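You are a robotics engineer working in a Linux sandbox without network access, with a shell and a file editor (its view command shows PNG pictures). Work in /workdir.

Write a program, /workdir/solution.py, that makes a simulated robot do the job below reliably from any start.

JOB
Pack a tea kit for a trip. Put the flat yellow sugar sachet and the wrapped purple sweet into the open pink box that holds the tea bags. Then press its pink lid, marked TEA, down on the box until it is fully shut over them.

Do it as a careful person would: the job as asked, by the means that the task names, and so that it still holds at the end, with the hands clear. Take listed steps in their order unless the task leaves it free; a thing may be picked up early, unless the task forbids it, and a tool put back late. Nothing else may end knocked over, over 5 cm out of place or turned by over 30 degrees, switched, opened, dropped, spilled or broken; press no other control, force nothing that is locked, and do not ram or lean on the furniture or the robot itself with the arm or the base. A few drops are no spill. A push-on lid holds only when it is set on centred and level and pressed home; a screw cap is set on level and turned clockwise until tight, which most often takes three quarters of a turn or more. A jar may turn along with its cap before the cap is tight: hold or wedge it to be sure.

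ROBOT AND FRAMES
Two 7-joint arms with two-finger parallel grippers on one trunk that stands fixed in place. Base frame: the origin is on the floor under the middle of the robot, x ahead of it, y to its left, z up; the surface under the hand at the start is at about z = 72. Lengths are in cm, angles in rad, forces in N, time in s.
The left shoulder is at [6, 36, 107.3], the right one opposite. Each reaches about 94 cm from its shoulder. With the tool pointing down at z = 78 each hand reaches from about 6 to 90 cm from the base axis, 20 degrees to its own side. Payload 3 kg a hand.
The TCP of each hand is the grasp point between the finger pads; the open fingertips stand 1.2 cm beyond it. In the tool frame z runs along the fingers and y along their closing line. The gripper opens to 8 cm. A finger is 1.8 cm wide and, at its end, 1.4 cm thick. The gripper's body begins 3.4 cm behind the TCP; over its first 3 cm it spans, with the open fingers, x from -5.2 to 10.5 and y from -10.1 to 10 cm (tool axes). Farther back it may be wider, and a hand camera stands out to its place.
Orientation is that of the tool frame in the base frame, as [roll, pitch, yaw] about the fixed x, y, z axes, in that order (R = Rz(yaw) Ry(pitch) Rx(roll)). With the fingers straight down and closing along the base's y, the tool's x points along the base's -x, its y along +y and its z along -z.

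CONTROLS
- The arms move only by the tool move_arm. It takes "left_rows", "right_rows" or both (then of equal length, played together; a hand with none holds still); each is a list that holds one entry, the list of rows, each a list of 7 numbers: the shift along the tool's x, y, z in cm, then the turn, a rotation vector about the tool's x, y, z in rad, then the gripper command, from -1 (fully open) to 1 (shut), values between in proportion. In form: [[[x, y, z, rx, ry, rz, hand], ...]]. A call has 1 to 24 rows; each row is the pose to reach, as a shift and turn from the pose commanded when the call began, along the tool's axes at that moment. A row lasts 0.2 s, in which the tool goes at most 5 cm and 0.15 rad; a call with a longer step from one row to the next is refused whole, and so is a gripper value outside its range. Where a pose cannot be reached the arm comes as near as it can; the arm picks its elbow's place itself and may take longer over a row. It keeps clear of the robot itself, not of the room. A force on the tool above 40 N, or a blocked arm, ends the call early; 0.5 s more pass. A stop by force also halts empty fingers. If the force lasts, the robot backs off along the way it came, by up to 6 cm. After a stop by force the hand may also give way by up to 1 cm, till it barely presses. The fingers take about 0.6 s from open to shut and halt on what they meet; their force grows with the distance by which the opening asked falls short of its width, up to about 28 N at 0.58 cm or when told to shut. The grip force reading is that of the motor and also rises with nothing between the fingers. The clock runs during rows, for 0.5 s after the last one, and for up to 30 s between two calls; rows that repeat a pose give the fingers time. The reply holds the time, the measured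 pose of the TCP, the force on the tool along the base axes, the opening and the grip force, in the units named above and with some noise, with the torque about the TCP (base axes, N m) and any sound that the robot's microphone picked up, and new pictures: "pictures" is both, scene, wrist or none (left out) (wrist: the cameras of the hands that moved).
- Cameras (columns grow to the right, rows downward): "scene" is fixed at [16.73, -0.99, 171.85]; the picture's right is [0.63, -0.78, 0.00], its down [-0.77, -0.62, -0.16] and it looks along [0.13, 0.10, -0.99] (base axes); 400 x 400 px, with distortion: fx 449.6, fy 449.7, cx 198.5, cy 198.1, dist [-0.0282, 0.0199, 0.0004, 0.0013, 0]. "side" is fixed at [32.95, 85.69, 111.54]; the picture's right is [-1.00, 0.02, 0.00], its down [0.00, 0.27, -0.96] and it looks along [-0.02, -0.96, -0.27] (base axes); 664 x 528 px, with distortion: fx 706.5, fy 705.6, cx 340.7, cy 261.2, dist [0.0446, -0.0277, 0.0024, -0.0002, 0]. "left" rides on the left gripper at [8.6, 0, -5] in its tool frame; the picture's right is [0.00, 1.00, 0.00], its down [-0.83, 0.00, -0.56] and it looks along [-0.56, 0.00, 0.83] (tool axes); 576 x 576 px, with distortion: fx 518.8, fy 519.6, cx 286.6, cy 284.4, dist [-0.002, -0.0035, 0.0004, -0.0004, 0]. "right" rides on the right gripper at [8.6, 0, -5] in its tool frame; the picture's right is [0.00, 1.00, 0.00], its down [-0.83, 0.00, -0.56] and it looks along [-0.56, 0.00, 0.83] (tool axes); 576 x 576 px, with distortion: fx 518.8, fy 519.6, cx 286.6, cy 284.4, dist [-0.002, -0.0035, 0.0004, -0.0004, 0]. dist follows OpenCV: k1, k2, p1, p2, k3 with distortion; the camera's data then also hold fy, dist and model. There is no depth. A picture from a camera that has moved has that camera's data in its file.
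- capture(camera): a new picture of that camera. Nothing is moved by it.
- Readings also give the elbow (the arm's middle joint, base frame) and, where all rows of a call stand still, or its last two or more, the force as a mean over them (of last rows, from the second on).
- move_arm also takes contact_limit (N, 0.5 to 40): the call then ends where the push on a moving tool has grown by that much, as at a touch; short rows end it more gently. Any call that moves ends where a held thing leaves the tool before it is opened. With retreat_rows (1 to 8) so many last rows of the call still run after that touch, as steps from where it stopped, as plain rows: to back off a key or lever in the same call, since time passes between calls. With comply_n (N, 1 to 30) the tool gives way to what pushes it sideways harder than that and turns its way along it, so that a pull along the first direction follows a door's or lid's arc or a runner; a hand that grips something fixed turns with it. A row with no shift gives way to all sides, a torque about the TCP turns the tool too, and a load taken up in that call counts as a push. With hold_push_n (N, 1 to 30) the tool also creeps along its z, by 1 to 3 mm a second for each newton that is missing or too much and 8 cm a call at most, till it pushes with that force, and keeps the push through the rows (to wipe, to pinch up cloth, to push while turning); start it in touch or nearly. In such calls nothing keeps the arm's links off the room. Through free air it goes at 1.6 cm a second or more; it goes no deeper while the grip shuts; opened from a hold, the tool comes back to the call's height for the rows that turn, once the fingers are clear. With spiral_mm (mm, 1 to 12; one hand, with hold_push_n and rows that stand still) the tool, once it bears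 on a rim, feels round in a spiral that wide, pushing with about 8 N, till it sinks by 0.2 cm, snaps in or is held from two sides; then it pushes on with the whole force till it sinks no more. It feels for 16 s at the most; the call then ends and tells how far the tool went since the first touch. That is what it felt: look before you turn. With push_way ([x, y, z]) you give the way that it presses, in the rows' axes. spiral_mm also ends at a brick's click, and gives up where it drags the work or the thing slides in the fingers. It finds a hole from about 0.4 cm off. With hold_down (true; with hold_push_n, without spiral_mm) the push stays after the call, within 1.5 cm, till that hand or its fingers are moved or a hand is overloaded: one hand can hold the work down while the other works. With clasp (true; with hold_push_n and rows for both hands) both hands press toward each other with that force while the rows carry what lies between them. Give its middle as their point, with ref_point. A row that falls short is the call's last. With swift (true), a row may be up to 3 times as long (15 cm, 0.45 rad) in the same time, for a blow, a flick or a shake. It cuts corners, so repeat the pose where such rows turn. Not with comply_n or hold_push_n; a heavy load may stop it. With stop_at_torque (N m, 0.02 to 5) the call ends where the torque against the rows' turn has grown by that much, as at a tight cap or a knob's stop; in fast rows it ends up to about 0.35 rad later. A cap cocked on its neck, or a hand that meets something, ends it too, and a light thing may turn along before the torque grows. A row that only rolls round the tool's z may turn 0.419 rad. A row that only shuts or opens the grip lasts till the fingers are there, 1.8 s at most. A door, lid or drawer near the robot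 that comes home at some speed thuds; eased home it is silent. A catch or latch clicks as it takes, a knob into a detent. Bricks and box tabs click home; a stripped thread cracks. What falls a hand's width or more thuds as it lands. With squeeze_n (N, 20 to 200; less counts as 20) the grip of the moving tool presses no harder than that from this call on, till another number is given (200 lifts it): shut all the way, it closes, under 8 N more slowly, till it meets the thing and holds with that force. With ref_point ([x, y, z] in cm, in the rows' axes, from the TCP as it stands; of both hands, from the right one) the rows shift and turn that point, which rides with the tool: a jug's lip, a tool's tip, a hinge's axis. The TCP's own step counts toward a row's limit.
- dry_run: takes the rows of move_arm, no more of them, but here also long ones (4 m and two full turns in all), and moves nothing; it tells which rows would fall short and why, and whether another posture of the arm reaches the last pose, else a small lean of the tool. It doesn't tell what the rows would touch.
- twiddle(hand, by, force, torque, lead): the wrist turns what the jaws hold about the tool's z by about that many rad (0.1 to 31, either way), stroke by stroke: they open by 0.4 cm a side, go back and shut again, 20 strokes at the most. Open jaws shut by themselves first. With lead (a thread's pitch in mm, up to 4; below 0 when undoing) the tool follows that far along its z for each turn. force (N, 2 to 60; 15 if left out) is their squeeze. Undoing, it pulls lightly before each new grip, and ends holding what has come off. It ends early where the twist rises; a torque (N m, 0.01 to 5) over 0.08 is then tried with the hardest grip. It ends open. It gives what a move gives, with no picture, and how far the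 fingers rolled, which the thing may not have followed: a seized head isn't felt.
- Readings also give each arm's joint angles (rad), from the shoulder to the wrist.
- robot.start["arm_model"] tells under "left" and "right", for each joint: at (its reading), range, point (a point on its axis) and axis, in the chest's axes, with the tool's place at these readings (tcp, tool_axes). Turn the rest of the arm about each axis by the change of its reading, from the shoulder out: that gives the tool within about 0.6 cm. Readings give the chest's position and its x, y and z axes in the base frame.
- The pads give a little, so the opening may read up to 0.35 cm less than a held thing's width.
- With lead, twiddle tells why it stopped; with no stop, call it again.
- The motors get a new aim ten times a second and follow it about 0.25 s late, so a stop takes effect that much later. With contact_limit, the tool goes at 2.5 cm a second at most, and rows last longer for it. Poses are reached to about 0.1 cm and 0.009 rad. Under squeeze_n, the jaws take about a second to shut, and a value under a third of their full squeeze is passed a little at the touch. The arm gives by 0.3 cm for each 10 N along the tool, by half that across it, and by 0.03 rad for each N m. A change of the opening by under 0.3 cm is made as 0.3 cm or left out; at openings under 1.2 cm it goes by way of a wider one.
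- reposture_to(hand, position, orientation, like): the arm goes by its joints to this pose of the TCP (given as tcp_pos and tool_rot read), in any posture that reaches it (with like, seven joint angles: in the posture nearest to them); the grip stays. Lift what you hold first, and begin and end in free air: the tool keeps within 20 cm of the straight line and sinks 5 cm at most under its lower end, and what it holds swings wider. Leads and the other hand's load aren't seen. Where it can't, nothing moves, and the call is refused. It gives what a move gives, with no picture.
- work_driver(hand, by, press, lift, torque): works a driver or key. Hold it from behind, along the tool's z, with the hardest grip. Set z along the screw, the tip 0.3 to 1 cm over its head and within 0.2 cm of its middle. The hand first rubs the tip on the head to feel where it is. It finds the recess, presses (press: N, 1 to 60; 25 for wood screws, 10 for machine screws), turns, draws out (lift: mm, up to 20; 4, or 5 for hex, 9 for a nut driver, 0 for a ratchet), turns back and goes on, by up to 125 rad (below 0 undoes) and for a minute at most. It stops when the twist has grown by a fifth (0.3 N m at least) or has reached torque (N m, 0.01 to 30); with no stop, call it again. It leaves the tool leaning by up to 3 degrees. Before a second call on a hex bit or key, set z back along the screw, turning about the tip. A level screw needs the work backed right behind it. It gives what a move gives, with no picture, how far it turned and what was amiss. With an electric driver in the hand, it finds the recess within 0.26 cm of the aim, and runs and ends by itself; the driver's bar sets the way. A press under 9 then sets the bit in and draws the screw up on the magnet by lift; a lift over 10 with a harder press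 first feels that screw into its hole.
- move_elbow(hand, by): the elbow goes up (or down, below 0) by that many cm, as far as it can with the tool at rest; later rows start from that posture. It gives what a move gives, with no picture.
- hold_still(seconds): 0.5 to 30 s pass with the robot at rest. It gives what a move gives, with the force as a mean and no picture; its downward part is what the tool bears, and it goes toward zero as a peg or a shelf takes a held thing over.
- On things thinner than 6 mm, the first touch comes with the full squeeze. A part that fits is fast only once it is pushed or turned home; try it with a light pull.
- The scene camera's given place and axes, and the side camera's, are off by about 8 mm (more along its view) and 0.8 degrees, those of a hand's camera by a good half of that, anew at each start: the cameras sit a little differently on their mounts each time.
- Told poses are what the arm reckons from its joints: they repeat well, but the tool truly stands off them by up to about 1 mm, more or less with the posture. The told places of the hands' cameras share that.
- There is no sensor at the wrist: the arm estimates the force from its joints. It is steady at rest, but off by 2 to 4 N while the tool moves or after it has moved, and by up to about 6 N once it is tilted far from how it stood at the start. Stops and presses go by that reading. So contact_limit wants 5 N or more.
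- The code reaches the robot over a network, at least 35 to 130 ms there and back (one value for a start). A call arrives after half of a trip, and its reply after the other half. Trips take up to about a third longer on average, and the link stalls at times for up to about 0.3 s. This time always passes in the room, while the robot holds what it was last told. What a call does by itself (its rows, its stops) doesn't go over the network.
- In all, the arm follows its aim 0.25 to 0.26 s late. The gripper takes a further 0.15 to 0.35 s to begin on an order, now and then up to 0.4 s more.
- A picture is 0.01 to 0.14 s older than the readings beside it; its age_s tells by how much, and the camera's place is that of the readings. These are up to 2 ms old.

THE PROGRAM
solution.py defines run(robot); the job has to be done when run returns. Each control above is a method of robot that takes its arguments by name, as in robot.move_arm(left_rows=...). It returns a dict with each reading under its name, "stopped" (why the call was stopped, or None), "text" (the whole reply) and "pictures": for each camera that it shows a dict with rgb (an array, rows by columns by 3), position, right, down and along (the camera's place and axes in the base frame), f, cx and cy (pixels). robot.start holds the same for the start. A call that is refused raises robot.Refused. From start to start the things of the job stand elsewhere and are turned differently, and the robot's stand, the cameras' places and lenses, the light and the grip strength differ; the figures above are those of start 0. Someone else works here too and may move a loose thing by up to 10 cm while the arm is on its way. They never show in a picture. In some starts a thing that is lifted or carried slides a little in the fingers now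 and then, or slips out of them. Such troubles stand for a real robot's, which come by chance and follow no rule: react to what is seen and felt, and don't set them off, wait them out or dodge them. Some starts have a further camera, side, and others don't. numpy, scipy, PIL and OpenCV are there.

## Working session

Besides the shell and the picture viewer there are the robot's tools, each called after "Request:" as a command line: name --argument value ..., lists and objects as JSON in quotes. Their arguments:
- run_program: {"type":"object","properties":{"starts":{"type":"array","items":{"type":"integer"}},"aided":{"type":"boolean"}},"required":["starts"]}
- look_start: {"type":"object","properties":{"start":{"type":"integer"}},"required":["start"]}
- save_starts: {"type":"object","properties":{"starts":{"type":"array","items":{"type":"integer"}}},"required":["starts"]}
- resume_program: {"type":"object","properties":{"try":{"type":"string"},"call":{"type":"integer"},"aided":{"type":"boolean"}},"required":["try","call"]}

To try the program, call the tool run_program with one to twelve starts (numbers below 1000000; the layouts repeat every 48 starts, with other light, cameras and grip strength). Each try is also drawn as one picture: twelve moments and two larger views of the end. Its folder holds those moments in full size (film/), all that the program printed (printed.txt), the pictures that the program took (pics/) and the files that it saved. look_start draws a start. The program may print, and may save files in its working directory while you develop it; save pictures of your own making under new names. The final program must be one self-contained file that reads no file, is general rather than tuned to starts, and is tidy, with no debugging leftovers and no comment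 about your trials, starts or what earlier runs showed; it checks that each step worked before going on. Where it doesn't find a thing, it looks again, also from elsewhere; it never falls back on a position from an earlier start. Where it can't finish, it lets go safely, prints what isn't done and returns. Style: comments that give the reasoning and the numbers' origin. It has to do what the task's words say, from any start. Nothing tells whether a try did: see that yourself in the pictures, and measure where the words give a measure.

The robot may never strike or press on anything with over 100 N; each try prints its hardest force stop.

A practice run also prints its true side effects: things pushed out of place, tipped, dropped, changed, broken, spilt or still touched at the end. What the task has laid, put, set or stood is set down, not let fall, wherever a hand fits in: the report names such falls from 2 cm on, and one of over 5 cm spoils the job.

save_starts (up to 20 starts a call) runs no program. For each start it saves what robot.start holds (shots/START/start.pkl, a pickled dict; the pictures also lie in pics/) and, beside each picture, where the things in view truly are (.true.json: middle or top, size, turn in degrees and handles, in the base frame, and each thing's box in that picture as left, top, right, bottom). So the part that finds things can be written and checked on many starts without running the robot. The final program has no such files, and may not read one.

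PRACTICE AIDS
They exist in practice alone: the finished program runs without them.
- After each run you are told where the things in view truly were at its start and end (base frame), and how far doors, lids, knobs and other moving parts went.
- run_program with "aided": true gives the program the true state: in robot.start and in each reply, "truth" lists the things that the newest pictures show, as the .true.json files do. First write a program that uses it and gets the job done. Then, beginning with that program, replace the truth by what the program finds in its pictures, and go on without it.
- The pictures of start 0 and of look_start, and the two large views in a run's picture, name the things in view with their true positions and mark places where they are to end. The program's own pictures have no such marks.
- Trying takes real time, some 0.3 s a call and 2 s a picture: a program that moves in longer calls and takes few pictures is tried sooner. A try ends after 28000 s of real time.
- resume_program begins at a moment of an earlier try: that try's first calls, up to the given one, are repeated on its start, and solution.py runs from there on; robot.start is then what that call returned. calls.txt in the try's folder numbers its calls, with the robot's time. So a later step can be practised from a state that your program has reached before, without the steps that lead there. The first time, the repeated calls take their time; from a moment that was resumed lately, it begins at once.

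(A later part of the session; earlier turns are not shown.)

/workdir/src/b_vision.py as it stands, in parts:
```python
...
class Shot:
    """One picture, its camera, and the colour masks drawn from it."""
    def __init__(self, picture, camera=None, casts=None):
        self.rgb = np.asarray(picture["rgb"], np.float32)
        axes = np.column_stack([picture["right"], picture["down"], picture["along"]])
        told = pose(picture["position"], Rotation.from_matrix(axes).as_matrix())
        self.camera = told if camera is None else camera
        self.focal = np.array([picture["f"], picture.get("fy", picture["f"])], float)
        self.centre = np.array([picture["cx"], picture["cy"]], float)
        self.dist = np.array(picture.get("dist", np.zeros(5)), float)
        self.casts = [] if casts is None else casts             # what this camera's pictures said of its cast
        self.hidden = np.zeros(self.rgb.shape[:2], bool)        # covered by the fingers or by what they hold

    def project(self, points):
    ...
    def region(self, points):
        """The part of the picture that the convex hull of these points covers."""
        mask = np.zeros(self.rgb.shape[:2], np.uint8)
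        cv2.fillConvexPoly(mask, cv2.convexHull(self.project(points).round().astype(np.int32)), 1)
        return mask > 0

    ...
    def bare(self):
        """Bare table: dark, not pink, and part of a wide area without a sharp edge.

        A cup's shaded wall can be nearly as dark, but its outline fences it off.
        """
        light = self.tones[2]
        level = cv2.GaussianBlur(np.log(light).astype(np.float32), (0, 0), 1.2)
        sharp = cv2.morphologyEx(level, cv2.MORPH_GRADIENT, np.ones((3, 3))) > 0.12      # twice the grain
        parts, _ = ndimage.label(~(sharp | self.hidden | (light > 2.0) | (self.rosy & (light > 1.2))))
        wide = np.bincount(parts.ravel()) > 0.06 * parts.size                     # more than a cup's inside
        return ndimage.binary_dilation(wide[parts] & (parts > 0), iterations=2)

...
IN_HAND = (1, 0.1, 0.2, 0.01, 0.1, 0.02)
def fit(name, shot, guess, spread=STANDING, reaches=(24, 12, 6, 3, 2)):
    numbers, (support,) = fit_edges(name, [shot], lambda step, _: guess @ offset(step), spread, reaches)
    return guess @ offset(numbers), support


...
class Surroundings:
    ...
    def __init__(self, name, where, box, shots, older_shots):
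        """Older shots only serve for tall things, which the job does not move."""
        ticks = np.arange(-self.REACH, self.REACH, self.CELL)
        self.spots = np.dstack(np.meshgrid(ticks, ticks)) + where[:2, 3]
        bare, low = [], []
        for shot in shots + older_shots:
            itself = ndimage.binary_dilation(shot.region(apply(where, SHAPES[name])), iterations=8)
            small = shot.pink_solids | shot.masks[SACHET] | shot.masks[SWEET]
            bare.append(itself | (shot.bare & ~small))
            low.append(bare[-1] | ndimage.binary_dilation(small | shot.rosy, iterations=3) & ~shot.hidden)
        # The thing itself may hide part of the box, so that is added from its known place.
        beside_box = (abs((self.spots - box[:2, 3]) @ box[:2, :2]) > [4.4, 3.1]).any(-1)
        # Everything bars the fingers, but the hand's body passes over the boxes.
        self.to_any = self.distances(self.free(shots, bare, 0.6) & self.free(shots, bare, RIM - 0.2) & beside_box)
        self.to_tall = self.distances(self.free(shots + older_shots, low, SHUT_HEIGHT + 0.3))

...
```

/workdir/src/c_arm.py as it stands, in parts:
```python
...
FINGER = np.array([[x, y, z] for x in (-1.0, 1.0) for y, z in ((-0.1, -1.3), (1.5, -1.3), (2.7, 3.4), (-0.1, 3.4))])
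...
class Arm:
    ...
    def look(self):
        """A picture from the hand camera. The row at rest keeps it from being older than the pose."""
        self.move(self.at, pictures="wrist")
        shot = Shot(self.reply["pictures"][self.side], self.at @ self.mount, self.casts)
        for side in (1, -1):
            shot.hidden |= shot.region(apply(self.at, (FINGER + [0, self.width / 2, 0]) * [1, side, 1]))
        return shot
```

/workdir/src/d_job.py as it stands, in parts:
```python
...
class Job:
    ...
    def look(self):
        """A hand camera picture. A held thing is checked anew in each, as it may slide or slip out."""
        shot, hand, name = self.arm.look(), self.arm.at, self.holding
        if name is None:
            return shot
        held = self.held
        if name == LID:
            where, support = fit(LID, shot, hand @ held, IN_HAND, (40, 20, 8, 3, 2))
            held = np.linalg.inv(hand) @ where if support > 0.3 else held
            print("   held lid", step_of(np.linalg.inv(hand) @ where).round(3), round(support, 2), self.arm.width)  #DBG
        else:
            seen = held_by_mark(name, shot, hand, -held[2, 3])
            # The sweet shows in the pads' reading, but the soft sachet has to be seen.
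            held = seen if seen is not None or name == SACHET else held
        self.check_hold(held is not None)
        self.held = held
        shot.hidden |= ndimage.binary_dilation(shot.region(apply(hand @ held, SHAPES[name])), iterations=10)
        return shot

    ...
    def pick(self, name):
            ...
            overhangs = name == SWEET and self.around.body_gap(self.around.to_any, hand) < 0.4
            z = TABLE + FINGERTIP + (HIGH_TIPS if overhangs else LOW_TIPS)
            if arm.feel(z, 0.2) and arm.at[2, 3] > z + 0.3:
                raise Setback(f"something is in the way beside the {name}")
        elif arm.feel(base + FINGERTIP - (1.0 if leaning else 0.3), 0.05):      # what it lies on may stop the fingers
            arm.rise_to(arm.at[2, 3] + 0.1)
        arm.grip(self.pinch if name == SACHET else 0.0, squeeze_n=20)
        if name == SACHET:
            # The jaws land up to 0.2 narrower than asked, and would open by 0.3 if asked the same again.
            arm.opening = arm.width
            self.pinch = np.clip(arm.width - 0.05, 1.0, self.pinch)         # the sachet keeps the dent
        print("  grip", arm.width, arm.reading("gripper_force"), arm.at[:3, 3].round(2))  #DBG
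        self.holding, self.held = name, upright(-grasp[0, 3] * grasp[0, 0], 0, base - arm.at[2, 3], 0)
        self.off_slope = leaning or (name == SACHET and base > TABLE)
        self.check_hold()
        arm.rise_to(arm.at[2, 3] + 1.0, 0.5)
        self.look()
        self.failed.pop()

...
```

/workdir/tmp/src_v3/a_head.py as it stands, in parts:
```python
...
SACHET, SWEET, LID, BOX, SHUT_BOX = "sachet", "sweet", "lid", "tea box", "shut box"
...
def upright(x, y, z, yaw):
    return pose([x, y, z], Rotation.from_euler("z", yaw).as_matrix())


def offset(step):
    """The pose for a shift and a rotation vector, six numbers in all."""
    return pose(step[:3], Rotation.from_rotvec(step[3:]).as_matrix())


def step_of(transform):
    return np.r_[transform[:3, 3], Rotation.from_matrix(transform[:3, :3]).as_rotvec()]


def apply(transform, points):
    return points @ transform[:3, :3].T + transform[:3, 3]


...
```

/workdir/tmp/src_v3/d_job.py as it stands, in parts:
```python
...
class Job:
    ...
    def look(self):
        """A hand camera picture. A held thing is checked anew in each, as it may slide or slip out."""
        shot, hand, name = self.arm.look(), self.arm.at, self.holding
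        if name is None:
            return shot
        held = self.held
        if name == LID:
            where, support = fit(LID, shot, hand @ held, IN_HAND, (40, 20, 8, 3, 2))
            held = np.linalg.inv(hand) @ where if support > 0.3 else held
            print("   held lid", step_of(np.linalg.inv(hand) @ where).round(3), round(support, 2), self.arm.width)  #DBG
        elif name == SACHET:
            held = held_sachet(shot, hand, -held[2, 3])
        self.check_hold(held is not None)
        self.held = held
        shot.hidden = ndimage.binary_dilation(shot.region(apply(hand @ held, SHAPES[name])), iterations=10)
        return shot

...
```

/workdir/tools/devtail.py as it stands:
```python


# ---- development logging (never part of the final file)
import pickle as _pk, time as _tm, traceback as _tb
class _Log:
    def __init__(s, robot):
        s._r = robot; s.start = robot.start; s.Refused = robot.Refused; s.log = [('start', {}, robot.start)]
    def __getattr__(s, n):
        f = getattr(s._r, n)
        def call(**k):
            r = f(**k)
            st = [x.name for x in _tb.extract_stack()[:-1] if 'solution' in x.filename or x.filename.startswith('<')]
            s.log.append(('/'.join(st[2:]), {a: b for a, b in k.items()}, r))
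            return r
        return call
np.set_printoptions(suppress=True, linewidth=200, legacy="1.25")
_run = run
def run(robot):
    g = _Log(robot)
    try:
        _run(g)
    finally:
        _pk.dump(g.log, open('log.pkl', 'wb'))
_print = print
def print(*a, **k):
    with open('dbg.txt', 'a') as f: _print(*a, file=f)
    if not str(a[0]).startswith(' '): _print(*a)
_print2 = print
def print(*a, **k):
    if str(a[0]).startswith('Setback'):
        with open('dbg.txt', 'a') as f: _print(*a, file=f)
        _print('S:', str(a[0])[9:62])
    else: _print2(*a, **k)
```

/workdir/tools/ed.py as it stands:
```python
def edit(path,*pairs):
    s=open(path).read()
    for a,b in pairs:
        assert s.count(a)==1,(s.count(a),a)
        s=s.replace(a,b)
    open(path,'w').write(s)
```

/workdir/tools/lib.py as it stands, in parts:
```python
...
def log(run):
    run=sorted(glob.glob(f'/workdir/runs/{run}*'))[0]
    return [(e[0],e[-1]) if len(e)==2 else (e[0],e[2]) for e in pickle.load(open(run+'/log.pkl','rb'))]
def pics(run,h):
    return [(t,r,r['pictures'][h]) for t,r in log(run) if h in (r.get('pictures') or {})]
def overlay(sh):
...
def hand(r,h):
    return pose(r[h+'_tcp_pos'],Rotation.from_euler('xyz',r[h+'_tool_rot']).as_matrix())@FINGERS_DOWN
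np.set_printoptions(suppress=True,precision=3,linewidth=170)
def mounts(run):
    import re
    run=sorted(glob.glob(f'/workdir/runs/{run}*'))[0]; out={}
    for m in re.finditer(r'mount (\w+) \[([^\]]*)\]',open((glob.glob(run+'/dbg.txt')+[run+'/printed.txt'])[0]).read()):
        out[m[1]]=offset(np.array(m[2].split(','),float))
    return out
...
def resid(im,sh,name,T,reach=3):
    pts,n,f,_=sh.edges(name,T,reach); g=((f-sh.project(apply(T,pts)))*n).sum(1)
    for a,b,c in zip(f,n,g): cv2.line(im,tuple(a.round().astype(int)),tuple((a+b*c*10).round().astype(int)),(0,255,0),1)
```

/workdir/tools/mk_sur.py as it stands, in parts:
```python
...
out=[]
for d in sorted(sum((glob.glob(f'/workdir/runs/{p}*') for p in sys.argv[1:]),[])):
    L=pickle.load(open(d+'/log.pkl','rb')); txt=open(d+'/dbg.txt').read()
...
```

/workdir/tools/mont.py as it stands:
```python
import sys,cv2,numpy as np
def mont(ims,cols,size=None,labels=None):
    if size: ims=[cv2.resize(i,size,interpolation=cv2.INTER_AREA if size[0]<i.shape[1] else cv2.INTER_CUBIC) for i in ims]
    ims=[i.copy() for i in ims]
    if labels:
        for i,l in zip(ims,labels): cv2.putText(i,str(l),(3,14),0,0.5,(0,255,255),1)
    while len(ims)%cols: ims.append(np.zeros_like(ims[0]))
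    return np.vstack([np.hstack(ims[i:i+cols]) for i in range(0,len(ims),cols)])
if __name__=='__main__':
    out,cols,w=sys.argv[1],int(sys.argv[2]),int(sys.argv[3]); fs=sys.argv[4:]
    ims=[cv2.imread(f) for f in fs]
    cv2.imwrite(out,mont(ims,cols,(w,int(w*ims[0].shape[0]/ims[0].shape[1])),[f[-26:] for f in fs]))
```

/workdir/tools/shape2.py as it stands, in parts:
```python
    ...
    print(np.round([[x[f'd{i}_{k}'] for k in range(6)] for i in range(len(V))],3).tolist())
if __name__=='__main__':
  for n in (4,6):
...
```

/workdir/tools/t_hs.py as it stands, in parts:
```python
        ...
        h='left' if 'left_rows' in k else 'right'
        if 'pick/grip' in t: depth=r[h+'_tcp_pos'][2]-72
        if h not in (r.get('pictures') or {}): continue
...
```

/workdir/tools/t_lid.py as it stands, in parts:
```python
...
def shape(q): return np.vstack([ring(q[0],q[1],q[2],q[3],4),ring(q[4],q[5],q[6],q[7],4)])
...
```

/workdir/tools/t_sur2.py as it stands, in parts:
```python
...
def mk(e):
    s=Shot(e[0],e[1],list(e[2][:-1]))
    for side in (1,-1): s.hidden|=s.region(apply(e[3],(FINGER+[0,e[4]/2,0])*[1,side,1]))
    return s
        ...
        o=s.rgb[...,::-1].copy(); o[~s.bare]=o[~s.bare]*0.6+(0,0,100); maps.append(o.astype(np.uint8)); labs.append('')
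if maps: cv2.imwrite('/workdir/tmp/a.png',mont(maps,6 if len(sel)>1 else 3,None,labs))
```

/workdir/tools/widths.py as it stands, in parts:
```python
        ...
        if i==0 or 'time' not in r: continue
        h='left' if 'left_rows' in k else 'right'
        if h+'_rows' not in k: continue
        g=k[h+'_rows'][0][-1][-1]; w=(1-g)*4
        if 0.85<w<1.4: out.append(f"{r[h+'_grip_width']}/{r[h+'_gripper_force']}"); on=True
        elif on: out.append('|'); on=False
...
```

```bash
cd /workdir/tools; grep -h "held lid" ../runs/022_*/dbg.txt | awk '{print $(NF-1)}' | tr '\n' ' '; cat > t_hl2.py <<'EOF'
from lib import *
import re
def replay(run):
    d=f'/workdir/runs/{run}'; L=pickle.load(open(d+'/log.pkl','rb'))
    M={m[1]:offset(np.array(m[2].split(','),float)) for m in re.finditer(r'mount (\w+) \[([^\]]*)\]',open(d+'/dbg.txt').read())}
    casts={'left':[],'right':[]}; depth=None
    for i,(t,k,r) in enumerate(L):
        if i==0: continue
        h='left' if 'left_rows' in k else 'right'
        if 'pick/grip' in t: depth=r[h+'_tcp_pos'][2]-72
        if h not in (r.get('pictures') or {}): continue
        H=hand(r,h); sh=Shot(r['pictures'][h],H@M[h] if h in M else None,casts[h]); sh.tones
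        w=r[h+'_grip_width']
        for side in (1,-1): sh.hidden|=sh.region(apply(H,(FINGER+[0,w/2,0])*[1,side,1]))
        yield i,t,r,h,sh,H,depth
if __name__=='__main__':
    ims=[];labs=[]
    for run in sys.argv[1:]:
        held=None;n=0
        for i,t,r,h,sh,H,depth in replay(run):
            if 7.2<r[h+'_grip_width']<7.5 and r[h+'_gripper_force']>8:
                if held is None: held=upright(0,0,-depth,0)
                T,s=fit(LID,sh,H@held,IN_HAND,(40,20,8,3,2)); held=np.linalg.inv(H)@T; n+=1
                if n in(1,2,4):
                    im=sh.rgb[...,::-1].astype(np.uint8).copy(); resid(im,sh,LID,T,3); ims.append(im); labs.append(f'{i} {s:.2f}')
    cv2.imwrite('/workdir/tmp/a.png',mont(ims,3,None,labs))
EOF
python3 t_hl2.py 022_start28 022_start27
```

```text
0.96 0.56 0.57 0.57 0.56 0.95 0.55 0.55 0.55 0.54 0.54 0.94 0.52 0.51 0.52 0.51 0.54 0.94 0.38 0.38 0.39 0.4 0.39 0.64 0.38 0.36 0.37 0.39 0.36 0.38 0.95 0.56 0.56 0.57 0.56 0.94 0.67 0.51 0.51 0.51 0.95 0.55 0.54 0.63 0.62 0.96 0.73 0.48 0.48 0.48 0.49 1.0 0.97 0.99 0.41 0.39 0.38 0.44 0.92 0.94 0.97 0.54 0.53 0.54 0.54 0.96 0.61 0.55 0.55 0.54 0.97 0.44 0.45 0.45 0.45 
```

View /workdir/tmp/a.png

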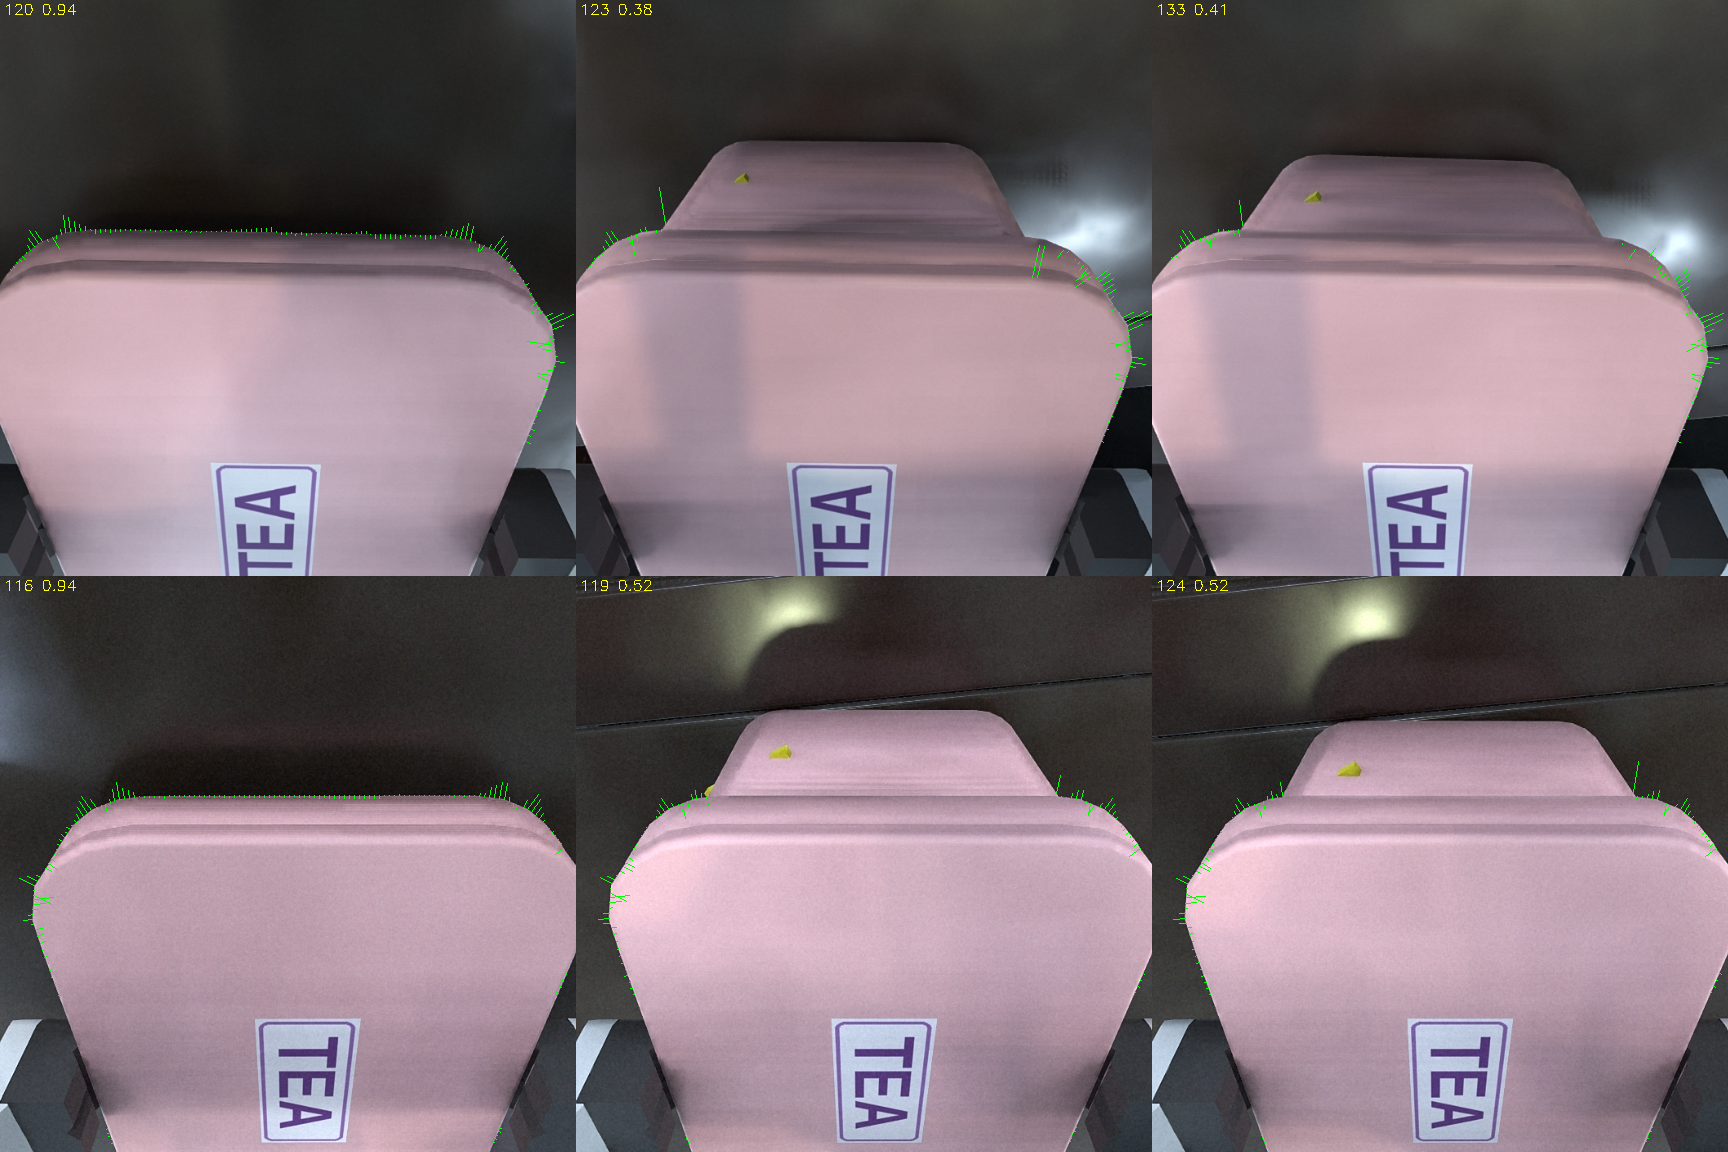

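```bash
cd /workdir/tools; cat > t_hl3.py <<'EOF'
from t_hl2 import *
for run in sorted(sum(([d[14:] for d in glob.glob(f'/workdir/runs/{p}*')] for p in sys.argv[1:]),[])):
    held=None; out=[]
    for i,t,r,h,sh,H,depth in replay(run):
        if 7.2<r[h+'_grip_width']<7.5 and r[h+'_gripper_force']>8:
            sh.hidden[:]=False
            if held is None: held=upright(0,0,-depth,0)
            _,s0=fit(LID,sh,H@held,[1e-6]*6,(2,))
            T,s=fit(LID,sh,H@held,IN_HAND,(40,20,8,3,2)); new=np.linalg.inv(H)@T
            ch=step_of(np.linalg.inv(held)@new)
            out.append(f"{s0:.2f}>{s:.2f}"+(f"{ch.round(3)}" if abs(ch*[1,1,1,5,5,5]).max()>0.04 and len(out) else ''))
            if s>s0+0.08 or len(out)==1: held=new
        else: held=None
    print(run,*out)
EOF
python3 t_hl3.py 017 020 021 022
```

```text
017_start1 0.52>0.95 0.04>0.82[-0.012  0.008 -0.699 -0.004  0.008 -0.001] 0.00>0.42[-0.713 -0.041 -1.286 -0.004 -0.005  0.005] 0.02>0.28[ 0.32   0.102 -1.261 -0.001  0.196  0.002] 0.08>0.43[-0.529 -0.143  0.49   0.003 -0.237 -0.012] 0.18>0.43[ 0.026  0.003  0.133  0.001 -0.026 -0.003] 0.12>0.42[ 0.073  0.079  0.038 -0.001  0.003  0.007] 0.11>0.42[ 0.106 -0.027  0.426 -0.    -0.078 -0.001]
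017_start15 0.19>0.05 0.05>0.16[ 1.623 -0.015  0.074 -0.005  0.133 -0.009] 0.67>0.97[ 0.023 -0.012  0.045 -0.003 -0.     0.005] 0.86>0.86 0.66>0.68 0.66>0.68 0.67>0.68
017_start20 0.34>0.96 0.78>0.77 0.59>0.58 0.58>0.57 0.57>0.56
017_start8 0.07>0.20 0.08>0.16[-0.008  0.015  0.05   0.     0.012  0.012] 0.25>0.95[-0.012 -0.038  0.041  0.005 -0.002 -0.   ] 0.82>0.81 0.57>0.58 0.57>0.60 0.57>0.60
020_start0 0.71>0.97 0.68>0.68 0.67>0.67 0.67>0.67 0.65>0.67
020_start10 0.69>0.91 0.60>0.64 0.60>0.63 0.60>0.62 0.60>0.63
020_start11 0.18>0.97 0.65>0.65 0.66>0.66 0.65>0.66 0.66>0.65
020_start12 0.65>0.95 0.58>0.59 0.57>0.57 0.57>0.58 0.56>0.58[-0.009  0.014  0.003 -0.009  0.001 -0.   ]
020_start13 0.75>0.98 0.60>0.62 0.60>0.61 0.60>0.61 0.59>0.61
020_start2 0.26>0.95 0.65>0.67 0.64>0.66 0.64>0.67 0.64>0.67
020_start3 0.69>0.96 0.57>0.59 0.57>0.60 0.57>0.59 0.56>0.58
020_start4 0.37>0.98 0.65>0.65 0.64>0.64 0.63>0.64 0.63>0.64
020_start5 0.76>0.97 0.60>0.62 0.58>0.60 0.59>0.60 0.59>0.60
020_start6 0.66>0.94 0.63>0.63 0.61>0.62 0.62>0.63 0.61>0.60 0.60>0.60 0.61>0.61
020_start7 0.46>0.98 0.65>0.64 0.66>0.64 0.64>0.63 0.65>0.63
020_start9 0.08>0.97 0.54>0.58 0.54>0.57 0.53>0.57 0.54>0.58
021_start10 0.22>0.94 0.60>0.63 0.60>0.61 0.59>0.60 0.61>0.63
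021_start14 0.27>0.94 0.69>0.69 0.69>0.69 0.69>0.70 0.69>0.70
021_start16 0.00>0.99 0.51>0.51 0.51>0.51 0.51>0.51 0.50>0.50 0.50>0.50
021_start17 0.50>0.97 0.50>0.66 0.66>0.67 0.65>0.65 0.66>0.66
021_start18 0.74>0.96 0.65>0.65 0.65>0.66 0.65>0.65 0.64>0.65
021_start19 0.22>0.95 0.59>0.61 0.60>0.61 0.60>0.61 0.60>0.61 0.60>0.59
021_start21 0.48>0.97 0.61>0.60 0.61>0.60 0.61>0.60 0.59>0.59 0.60>0.59
021_start22 0.40>0.97 0.67>0.66 0.66>0.67 0.66>0.68 0.66>0.66
021_start23 0.93>0.97 0.66>0.65 0.65>0.65 0.65>0.65 0.66>0.68
021_start24 0.47>0.98 0.64>0.66 0.65>0.66 0.64>0.66 0.63>0.65
021_start25 0.56>0.95 0.52>0.56 0.53>0.56 0.53>0.56 0.53>0.55
021_start26 0.62>0.97 0.58>0.58 0.56>0.56 0.56>0.55 0.56>0.56
022_start17 0.92>0.95 0.65>0.65 0.66>0.67 0.66>0.67 0.66>0.67
022_start18 0.38>0.96 0.64>0.66 0.65>0.67 0.65>0.67 0.64>0.66 0.65>0.65
022_start27 0.22>0.96 0.61>0.65 0.60>0.65 0.60>0.65 0.60>0.64 0.59>0.66
022_start28 0.44>0.96 0.49>0.52 0.49>0.53 0.49>0.52 0.21>0.55[-0.048  0.014  0.006 -0.017  0.058 -0.001] 0.55>0.56 0.68>0.71 0.54>0.56 0.53>0.51 0.53>0.54 0.52>0.56[ 0.018 -0.015 -0.002  0.009  0.     0.001] 0.52>0.52 0.52>0.56[ 0.018 -0.015 -0.003  0.009 -0.     0.002]
022_start29 0.43>0.97 0.11>0.64[ 0.001 -0.006 -0.24  -0.001  0.005  0.001] 0.64>0.64 0.65>0.65 0.66>0.65
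022_start30 0.50>0.95 0.75>0.72 0.59>0.61 0.59>0.60 0.58>0.60
022_start31 0.37>0.94 0.63>0.64 0.61>0.63 0.01>0.64[-0.066 -0.005 -0.656 -0.003  0.011 -0.   ] 0.64>0.64
022_start49 0.19>0.97 0.74>0.79 0.59>0.61 0.59>0.60 0.59>0.60 0.59>0.60
022_start56 0.05>0.23 0.21>0.01[-1.521 -0.054 -0.283 -0.     0.255 -0.008] 0.28>0.95[ 0.066 -0.038  0.043 -0.001 -0.005  0.002] 0.52>0.53 0.51>0.51 0.49>0.51 0.53>0.53
022_start63 0.21>0.47 0.47>0.95[ 0.115  0.004  0.002 -0.002 -0.002  0.001] 0.45>0.98[ 0.023  0.001  0.063  0.    -0.003  0.001] 0.64>0.66 0.64>0.65 0.64>0.66 0.63>0.66
022_start68 0.74>0.95 0.69>0.69 0.63>0.63 0.63>0.63 0.63>0.63
022_start72 0.40>0.98 0.58>0.58 0.58>0.59 0.59>0.59 0.57>0.59
```

```bash
cd /workdir; python3 - <<'EOF'
import sys; sys.path.insert(0,'tools')
from ed import edit
edit('src/b_vision.py',
('''        self.hidden = np.zeros(self.rgb.shape[:2], bool)        # covered by the fingers or by what they hold
''','''        self.fingers = np.zeros(self.rgb.shape[:2], bool)       # covered by the fingers
        self.hidden = np.zeros(self.rgb.shape[:2], bool)        # covered by something in the hand
'''),
("~(sharp | self.hidden |","~(sharp | self.fingers |"),
("iterations=3) & ~shot.hidden)","iterations=3) & ~shot.fingers)"))
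edit('src/c_arm.py',("shot.hidden |= shot.region","shot.fingers |= shot.region"))
edit('src/d_job.py',
("shot.hidden |= ndimage.binary_dilation(","shot.hidden = ndimage.binary_dilation("),
('''            where, support = fit(LID, shot, hand @ held, IN_HAND, (40, 20, 8, 3, 2))
            held = np.linalg.inv(hand) @ where if support > 0.3 else held
''','''            # Over the box only half of its outline shows, so a new fit has to be clearly the better one.
            _, unmoved = fit(LID, shot, hand @ held, [1e-6] * 6, (2,))
            where, support = fit(LID, shot, hand @ held, IN_HAND, (40, 20, 8, 3, 2))
            held = np.linalg.inv(hand) @ where if support > max(unmoved + 0.08, 0.4) else held
'''),
("round(support, 2), self.arm.width)  #DBG","round(unmoved, 2), round(support, 2), self.arm.width)  #DBG"),
('''            # The jaws land up to 0.2 narrower than asked, and would open by 0.3 if asked the same again.
            arm.opening = arm.width
''','''            # The jaws land up to 0.2 narrower than asked. An order that far from their
            # width, or from the last order, would make them move again and let go.
            arm.opening = (arm.opening + arm.width) / 2
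'''))
EOF
sed -i 's/s.hidden|=s.region/s.fingers|=s.region/' tools/t_sur2.py; sed -i 's/sh.hidden|=sh.region/sh.fingers|=sh.region/' tools/t_hl2.py
cd tools; for s in 56 63; do echo == $s; grep -v "  box \|look \|again\|inside" ../runs/022_start$s/dbg.txt | tail -42; done;  python3 calls.py 022_start31 | tail -22 | cut -c1-200; grep -A30 "survey lid" ../runs/022_start31/dbg.txt
```

```text
== 56
   held sachet 5.05 [-0.62  1.27] 1.005 0.97
   held sachet 5.09 [-0.62  1.25] 1.018 0.95
  down [28.11 19.86 76.3 ] [-0.5  0.3  1.2]
   held sachet 3.92 [-0.72  1.15] 1.019 0.96
  survey sweet (array([ 53.31, -18.59,  72.  ]), -80.8) 0
  grasp [ 0.  -0.9] 0.17
  grip 1.83 17.5 [ 53.35 -18.61  73.76]
   held sweet 0.64 [-0.9  0.8] 1.115 0.51
  aside [ 48.5 -17.8] 1.01
  carry 11.3
Setback: the sweet had to be moved to a better place first.
  survey sweet (array([ 48.29, -17.34,  72.  ]), -73.0) 0
  grasp [0. 0.] 0.39
  grip 1.52 17.5 [ 48.33 -17.44  73.73]
   held sweet 1.84 [-1.03  0.94] 0.965 1.0
  carry 3.5
   held sweet 2.0 [-0.94  0.92] 1.021 1.0
   held sweet 2.02 [-0.92  0.94] 1.026 1.0
  down [28.96 18.36 77.17] [0.8 0.  3.9]
   held sweet 2.16 [-0.92  0.68] 1.186 1.0
  survey lid (array([39.03, 19.02, 72.  ]), 90.1) 4
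  grasp [-2.8   3.14] 0.06
  grip 7.33 18.6 [39.05 16.27 73.37]
   held lid [-2.74  -0.043 -1.338 -0.004 -0.004 -0.001] 1.0 7.33
  aside [39.  12.6] 1.19
  carry 11.0
   held lid [-2.743 -0.048 -1.331 -0.005 -0.003  0.001] 0.97 7.33
Setback: the lid had to be moved to a better place first.
  survey lid (array([38.85, 12.69, 72.  ]), -90.0) 4
  grasp [0. 0.] 0.4
  grip 7.37 18.0 [38.79 12.73 73.42]
   held lid [ 0.068 -0.038 -1.37  -0.001 -0.004  0.001] 0.99 7.37
  carry 11.6
   held lid [ 0.067 -0.032 -1.366  0.001  0.002  0.   ] 0.41 7.37
   held lid [ 0.065 -0.036 -1.368  0.003  0.005  0.003] 0.39 7.37
   held lid [ 0.063 -0.032 -1.366 -0.001  0.003  0.001] 0.38 7.37
  aim [-0.048 -0.003 -0.015  0.004  0.002  0.001]
   held lid [ 0.063 -0.031 -1.355  0.003  0.007 -0.   ] 0.44 7.37
  seat True [28.23 19.9  76.11] 0.008 [ 0.102 -0.051  0.003]
  press [28.27 19.98 75.94] True
  shut 1.0
Done: the sachet and the sweet are in the tea box and its lid is shut.
== 63
  grip 1.25 1.7 [ 54.89 -15.14  73.39]
   held sachet 5.11 [-0.89  0.99] 1.01 0.99
  carry -5.3
   held sachet 5.04 [-0.63  1.25] 1.009 0.99
   held sachet 5.06 [-0.64  1.25] 1.005 0.99
  down [43.1  24.51 76.3 ] [-1.7 -0.1  0.7]
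   held sachet 3.77 [-0.73  1.14] 1.017 0.99
  survey sweet (array([ 47.03, -23.1 ,  72.  ]), -51.7) 0
  grasp [0.   3.14] 0.38
  grip 1.52 19.7 [ 47.01 -23.07  73.3 ]
   held sweet 1.78 [-1.02  0.97] 0.952 1.0
  carry 0.0
   held sweet 2.03 [-0.95  0.91] 1.026 1.0
   held sweet 2.05 [-0.92  0.94] 1.02 1.0
  down [43.78 23.04 76.7 ] [-2.1  0.5  1.6]
   held sweet 2.04 [-0.96  0.71] 1.142 1.0
  survey lid (array([53.95, 23.87, 72.  ]), 89.6) 4
  grasp [2.8 0. ] -0.4
  push 52 (5.38, array([54. , 31.2]), array([54. , 27.1]))
Setback: the lid had to be pushed free first.
  survey lid (array([53.89, 21.12, 72.  ]), 88.9) 4
  grasp [-1.5  0. ] 0.32
  grip 7.37 18.2 [53.94 19.65 73.38]
   held lid [ 1.5    0.004 -1.335 -0.003 -0.005  0.001] 0.92 7.37
  aside [54.7 17.9] 1.04
  carry 11.2
   held lid [ 1.501  0.004 -1.334 -0.003 -0.005  0.001] 0.94 7.37
Setback: the lid had to be moved to a better place first.
  survey lid (array([54.81, 17.89, 72.  ]), 88.7) 4
  grasp [0. 0.] 0.39
  grip 7.37 18.3 [54.75 17.84 73.43]
   held lid [ 0.023  0.001 -1.363 -0.    -0.002  0.002] 0.97 7.37
  carry 11.7
   held lid [ 0.027 -0.001 -1.36  -0.001  0.001  0.003] 0.54 7.37
   held lid [ 0.027  0.    -1.36  -0.001  0.001  0.002] 0.53 7.37
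   held lid [ 0.027  0.    -1.36  -0.001  0.001  0.002] 0.54 7.37
  aim [-0.026 -0.016  0.02  -0.005 -0.004  0.004]
   held lid [ 0.027  0.    -1.361 -0.001  0.001  0.002] 0.54 7.37
  seat True [43.14 24.6  76.13] 0.007 [ 0.016 -0.011  0.004]
  press [43.15 24.54 75.98] True
  shut 0.99
Done: the sachet and the sweet are in the tea box and its lid is shut.
134 look/look/move/follow r 246.1 [35.6, 10.18, 78.94] [1.4, -0.8, 0.9] 7.35 22.2 
135 shut/line_up/move/follow r 247.0 [35.62, 10.19, 78.53] [1.1, -1.8, 2.1] 7.35 21.5 
136 look/look/move/follow r 247.8 [35.61, 10.18, 78.52] [1.0, -1.8, 2.0] 7.35 22.3 
137 shut/line_up/move/follow r 248.6 [35.54, 10.16, 78.31] [0.9, -2.0, 2.6] 7.35 21.6 
138 line_up/settle/move/follow r 249.4 [35.5, 10.21, 78.29] [1.3, -1.6, 1.3] 7.35 22.2 
139 line_up/settle/move/follow r 250.2 [35.65, 10.19, 78.29] [0.6, -1.2, 1.3] 7.35 22.6 
140 line_up/settle/move/follow r 251.0 [35.48, 10.18, 78.29] [0.5, -1.5, 2.3] 7.35 22.3 
141 line_up/settle/move/follow r 251.8 [35.62, 10.18, 78.26] [0.3, -0.9, 2.0] 7.35 21.6 
142 line_up/settle/move/follow r 252.6 [35.51, 10.17, 78.26] [1.3, -1.0, 1.0] 7.31 21.6 
143 line_up/settle/move/follow r 253.5 [35.55, 10.19, 78.3] [1.1, 0.0, 1.9] 7.31 20.6 
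144 look/look/move/follow r 254.3 [35.56, 10.19, 78.31] [1.1, 0.1, 2.2] 7.31 20.9 
145 shut/settle/move/follow r 255.2 [35.55, 10.19, 78.94] [0.8, -0.7, 1.2] 7.31 21.3 
146 insist/shut/feel/follow r 260.1 [35.55, 10.19, 78.12] [1.6, -1.2, 2.9] 7.31 20.9 stopped in row 21 (right hand): the force on the tool changed by as much as was asked; the commanded pose now lies 
147 look/look/move/follow r 260.9 [35.55, 10.19, 78.12] [1.7, -1.0, 2.9] 7.31 21.4 
148 insist/shut/feel/follow r 265.7 [35.61, 10.26, 77.96] [1.3, -0.6, 2.1] 7.31 20.5 stopped in row 21 (right hand): the force on the tool changed by as much as was asked; the commanded pose now lies 
149 let_go/grip/move/follow r 266.9 [35.55, 10.19, 77.96] [1.7, -1.3, 1.6] 8.01 0.1 
150 let_go/rise_to/move/follow r 267.9 [35.58, 10.17, 79.9] [1.6, -0.7, 0.9] 8.01 0.1 
151 shut/travel/move/follow r 269.1 [35.55, 10.1, 86.01] [0.3, -1.5, 0.9] 8.01 0.1 
152 insist/shut/travel/follow r 269.9 [35.54, 10.25, 87.01] [1.1, -1.2, 2.4] 8.01 0.0 
153 shut/look/move/follow r 270.7 [35.55, 10.26, 87.0] [1.1, -1.2, 2.4] 8.01 0.0 
154 park/travel/move/follow r 272.4 [35.53, 10.13, 102.04] [0.3, -1.8, 0.7] 8.01 0.1 
155 use/park/travel/follow r 277.6 [40.62, -59.67, 102.08] [0.9, -1.3, 1.1] 8.01 0.0 
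  survey lid (array([33.99, 24.07, 72.  ]), 90.3) 4
  grasp [0.   3.14] 0.39
  again lid [-0.022 -0.009 -0.   ]
  again lid [ 0.033  0.003 -0.   ]
  grip 7.35 21.8 [34.07 24.13 73.44]
   held lid [ 0.05  -0.013 -1.39   0.006 -0.001  0.006] 0.95 7.35
  carry 10.7
   held lid [ 0.057 -0.013 -1.388  0.006  0.001  0.005] 0.55 7.35
   box [ 0.008  0.014  0.029 -0.     0.     0.001] 0.99
   held lid [ 0.056 -0.013 -1.388  0.006  0.001  0.005] 0.54 7.35
   box [ 0.013 -0.025  0.029 -0.     0.     0.   ] 1.0
   held lid [-0.015 -0.015 -2.046  0.003  0.01   0.006] 0.63 7.31
   box [ 0.017  0.016  0.018  0.     0.    -0.   ] 1.0
  aim [ 0.001 -0.006  0.636  0.003 -0.005 -0.001]
   held lid [-0.015 -0.014 -2.047  0.003  0.01   0.006] 0.62 7.31
   box [-0.011 -0.023  0.017  0.     0.    -0.001] 1.0
  seat True [35.55 10.2  76.07] 0.007 [ 0.062 -0.018 -0.002]
  press [35.61 10.27 75.91] True
  shut 0.99
Done: the sachet and the sweet are in the tea box and its lid is shut.
```

```bash
cd /workdir; ls; ls tools src runs | head -150; wc -l src/*; cat tools/build.sh
```

```text
__pycache__
pics
runs
shots
solution.py
src
start0
tmp
tools
runs:
010_start0
010_start1
010_start2
010_start3
010_start5
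010_start6
010_start7
010_start8
011_start4
012_start1
012_start10
012_start15
012_start18
012_start20
012_start8
013_start20
014_start20
015_start1
015_start20
015_start22
016_start20
017_start1
017_start15
017_start20
017_start8
018_start0
018_start2
018_start3
018_start4
019_start0
019_start2
019_start3
019_start4
020_start0
020_start10
020_start11
020_start12
020_start13
020_start2
020_start3
020_start4
020_start5
020_start6
020_start7
020_start9
021_start10
021_start14
021_start16
021_start17
021_start18
021_start19
021_start21
021_start22
021_start23
021_start24
021_start25
021_start26
022_start17
022_start18
022_start27
022_start28
022_start29
022_start30
022_start31
022_start49
022_start56
022_start63
022_start68
022_start72

src:
a_head.py
b_vision.py
c_arm.py
d_job.py

tools:
base.py
build.sh
calls.py
col.py
devtail.py
e1.py
e2.py
e3.py
e4.py
e5.py
ed.py
endst.py
feas.py
hold.py
lib.py
mk_sur.py
mont.py
moved.py
post.py
shape.py
shape2.py
shape3.py
show.py
summ.py
summ2.py
t_cast.py
t_dims.py
t_f.py
t_fit.py
t_grain.py
t_hand.py
t_hl.py
t_hl2.py
t_hl3.py
t_hs.py
t_in.py
t_lab.py
t_lab2.py
t_lid.py
t_rel.py
t_spot.py
t_sur.py
t_sur2.py
widths.py
x1.py
x2.py
x3.py
x4.py
xhead.py
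xp.py
  100 src/a_head.py
  416 src/b_vision.py
  155 src/c_arm.py
  519 src/d_job.py
 1190 total
#!/bin/bash
# usage: build.sh [final | extra.py ...]
cd /workdir
if [ "$1" = final ]; then cat src/[a-z]_*.py | grep -v '#DBG$' | python3 -c "import sys;print(sys.stdin.read().rstrip())" > solution.py
else cat src/[a-z]_*.py "$@" tools/devtail.py > solution.py; fi
python3 -m py_compile solution.py && wc -l solution.py
```

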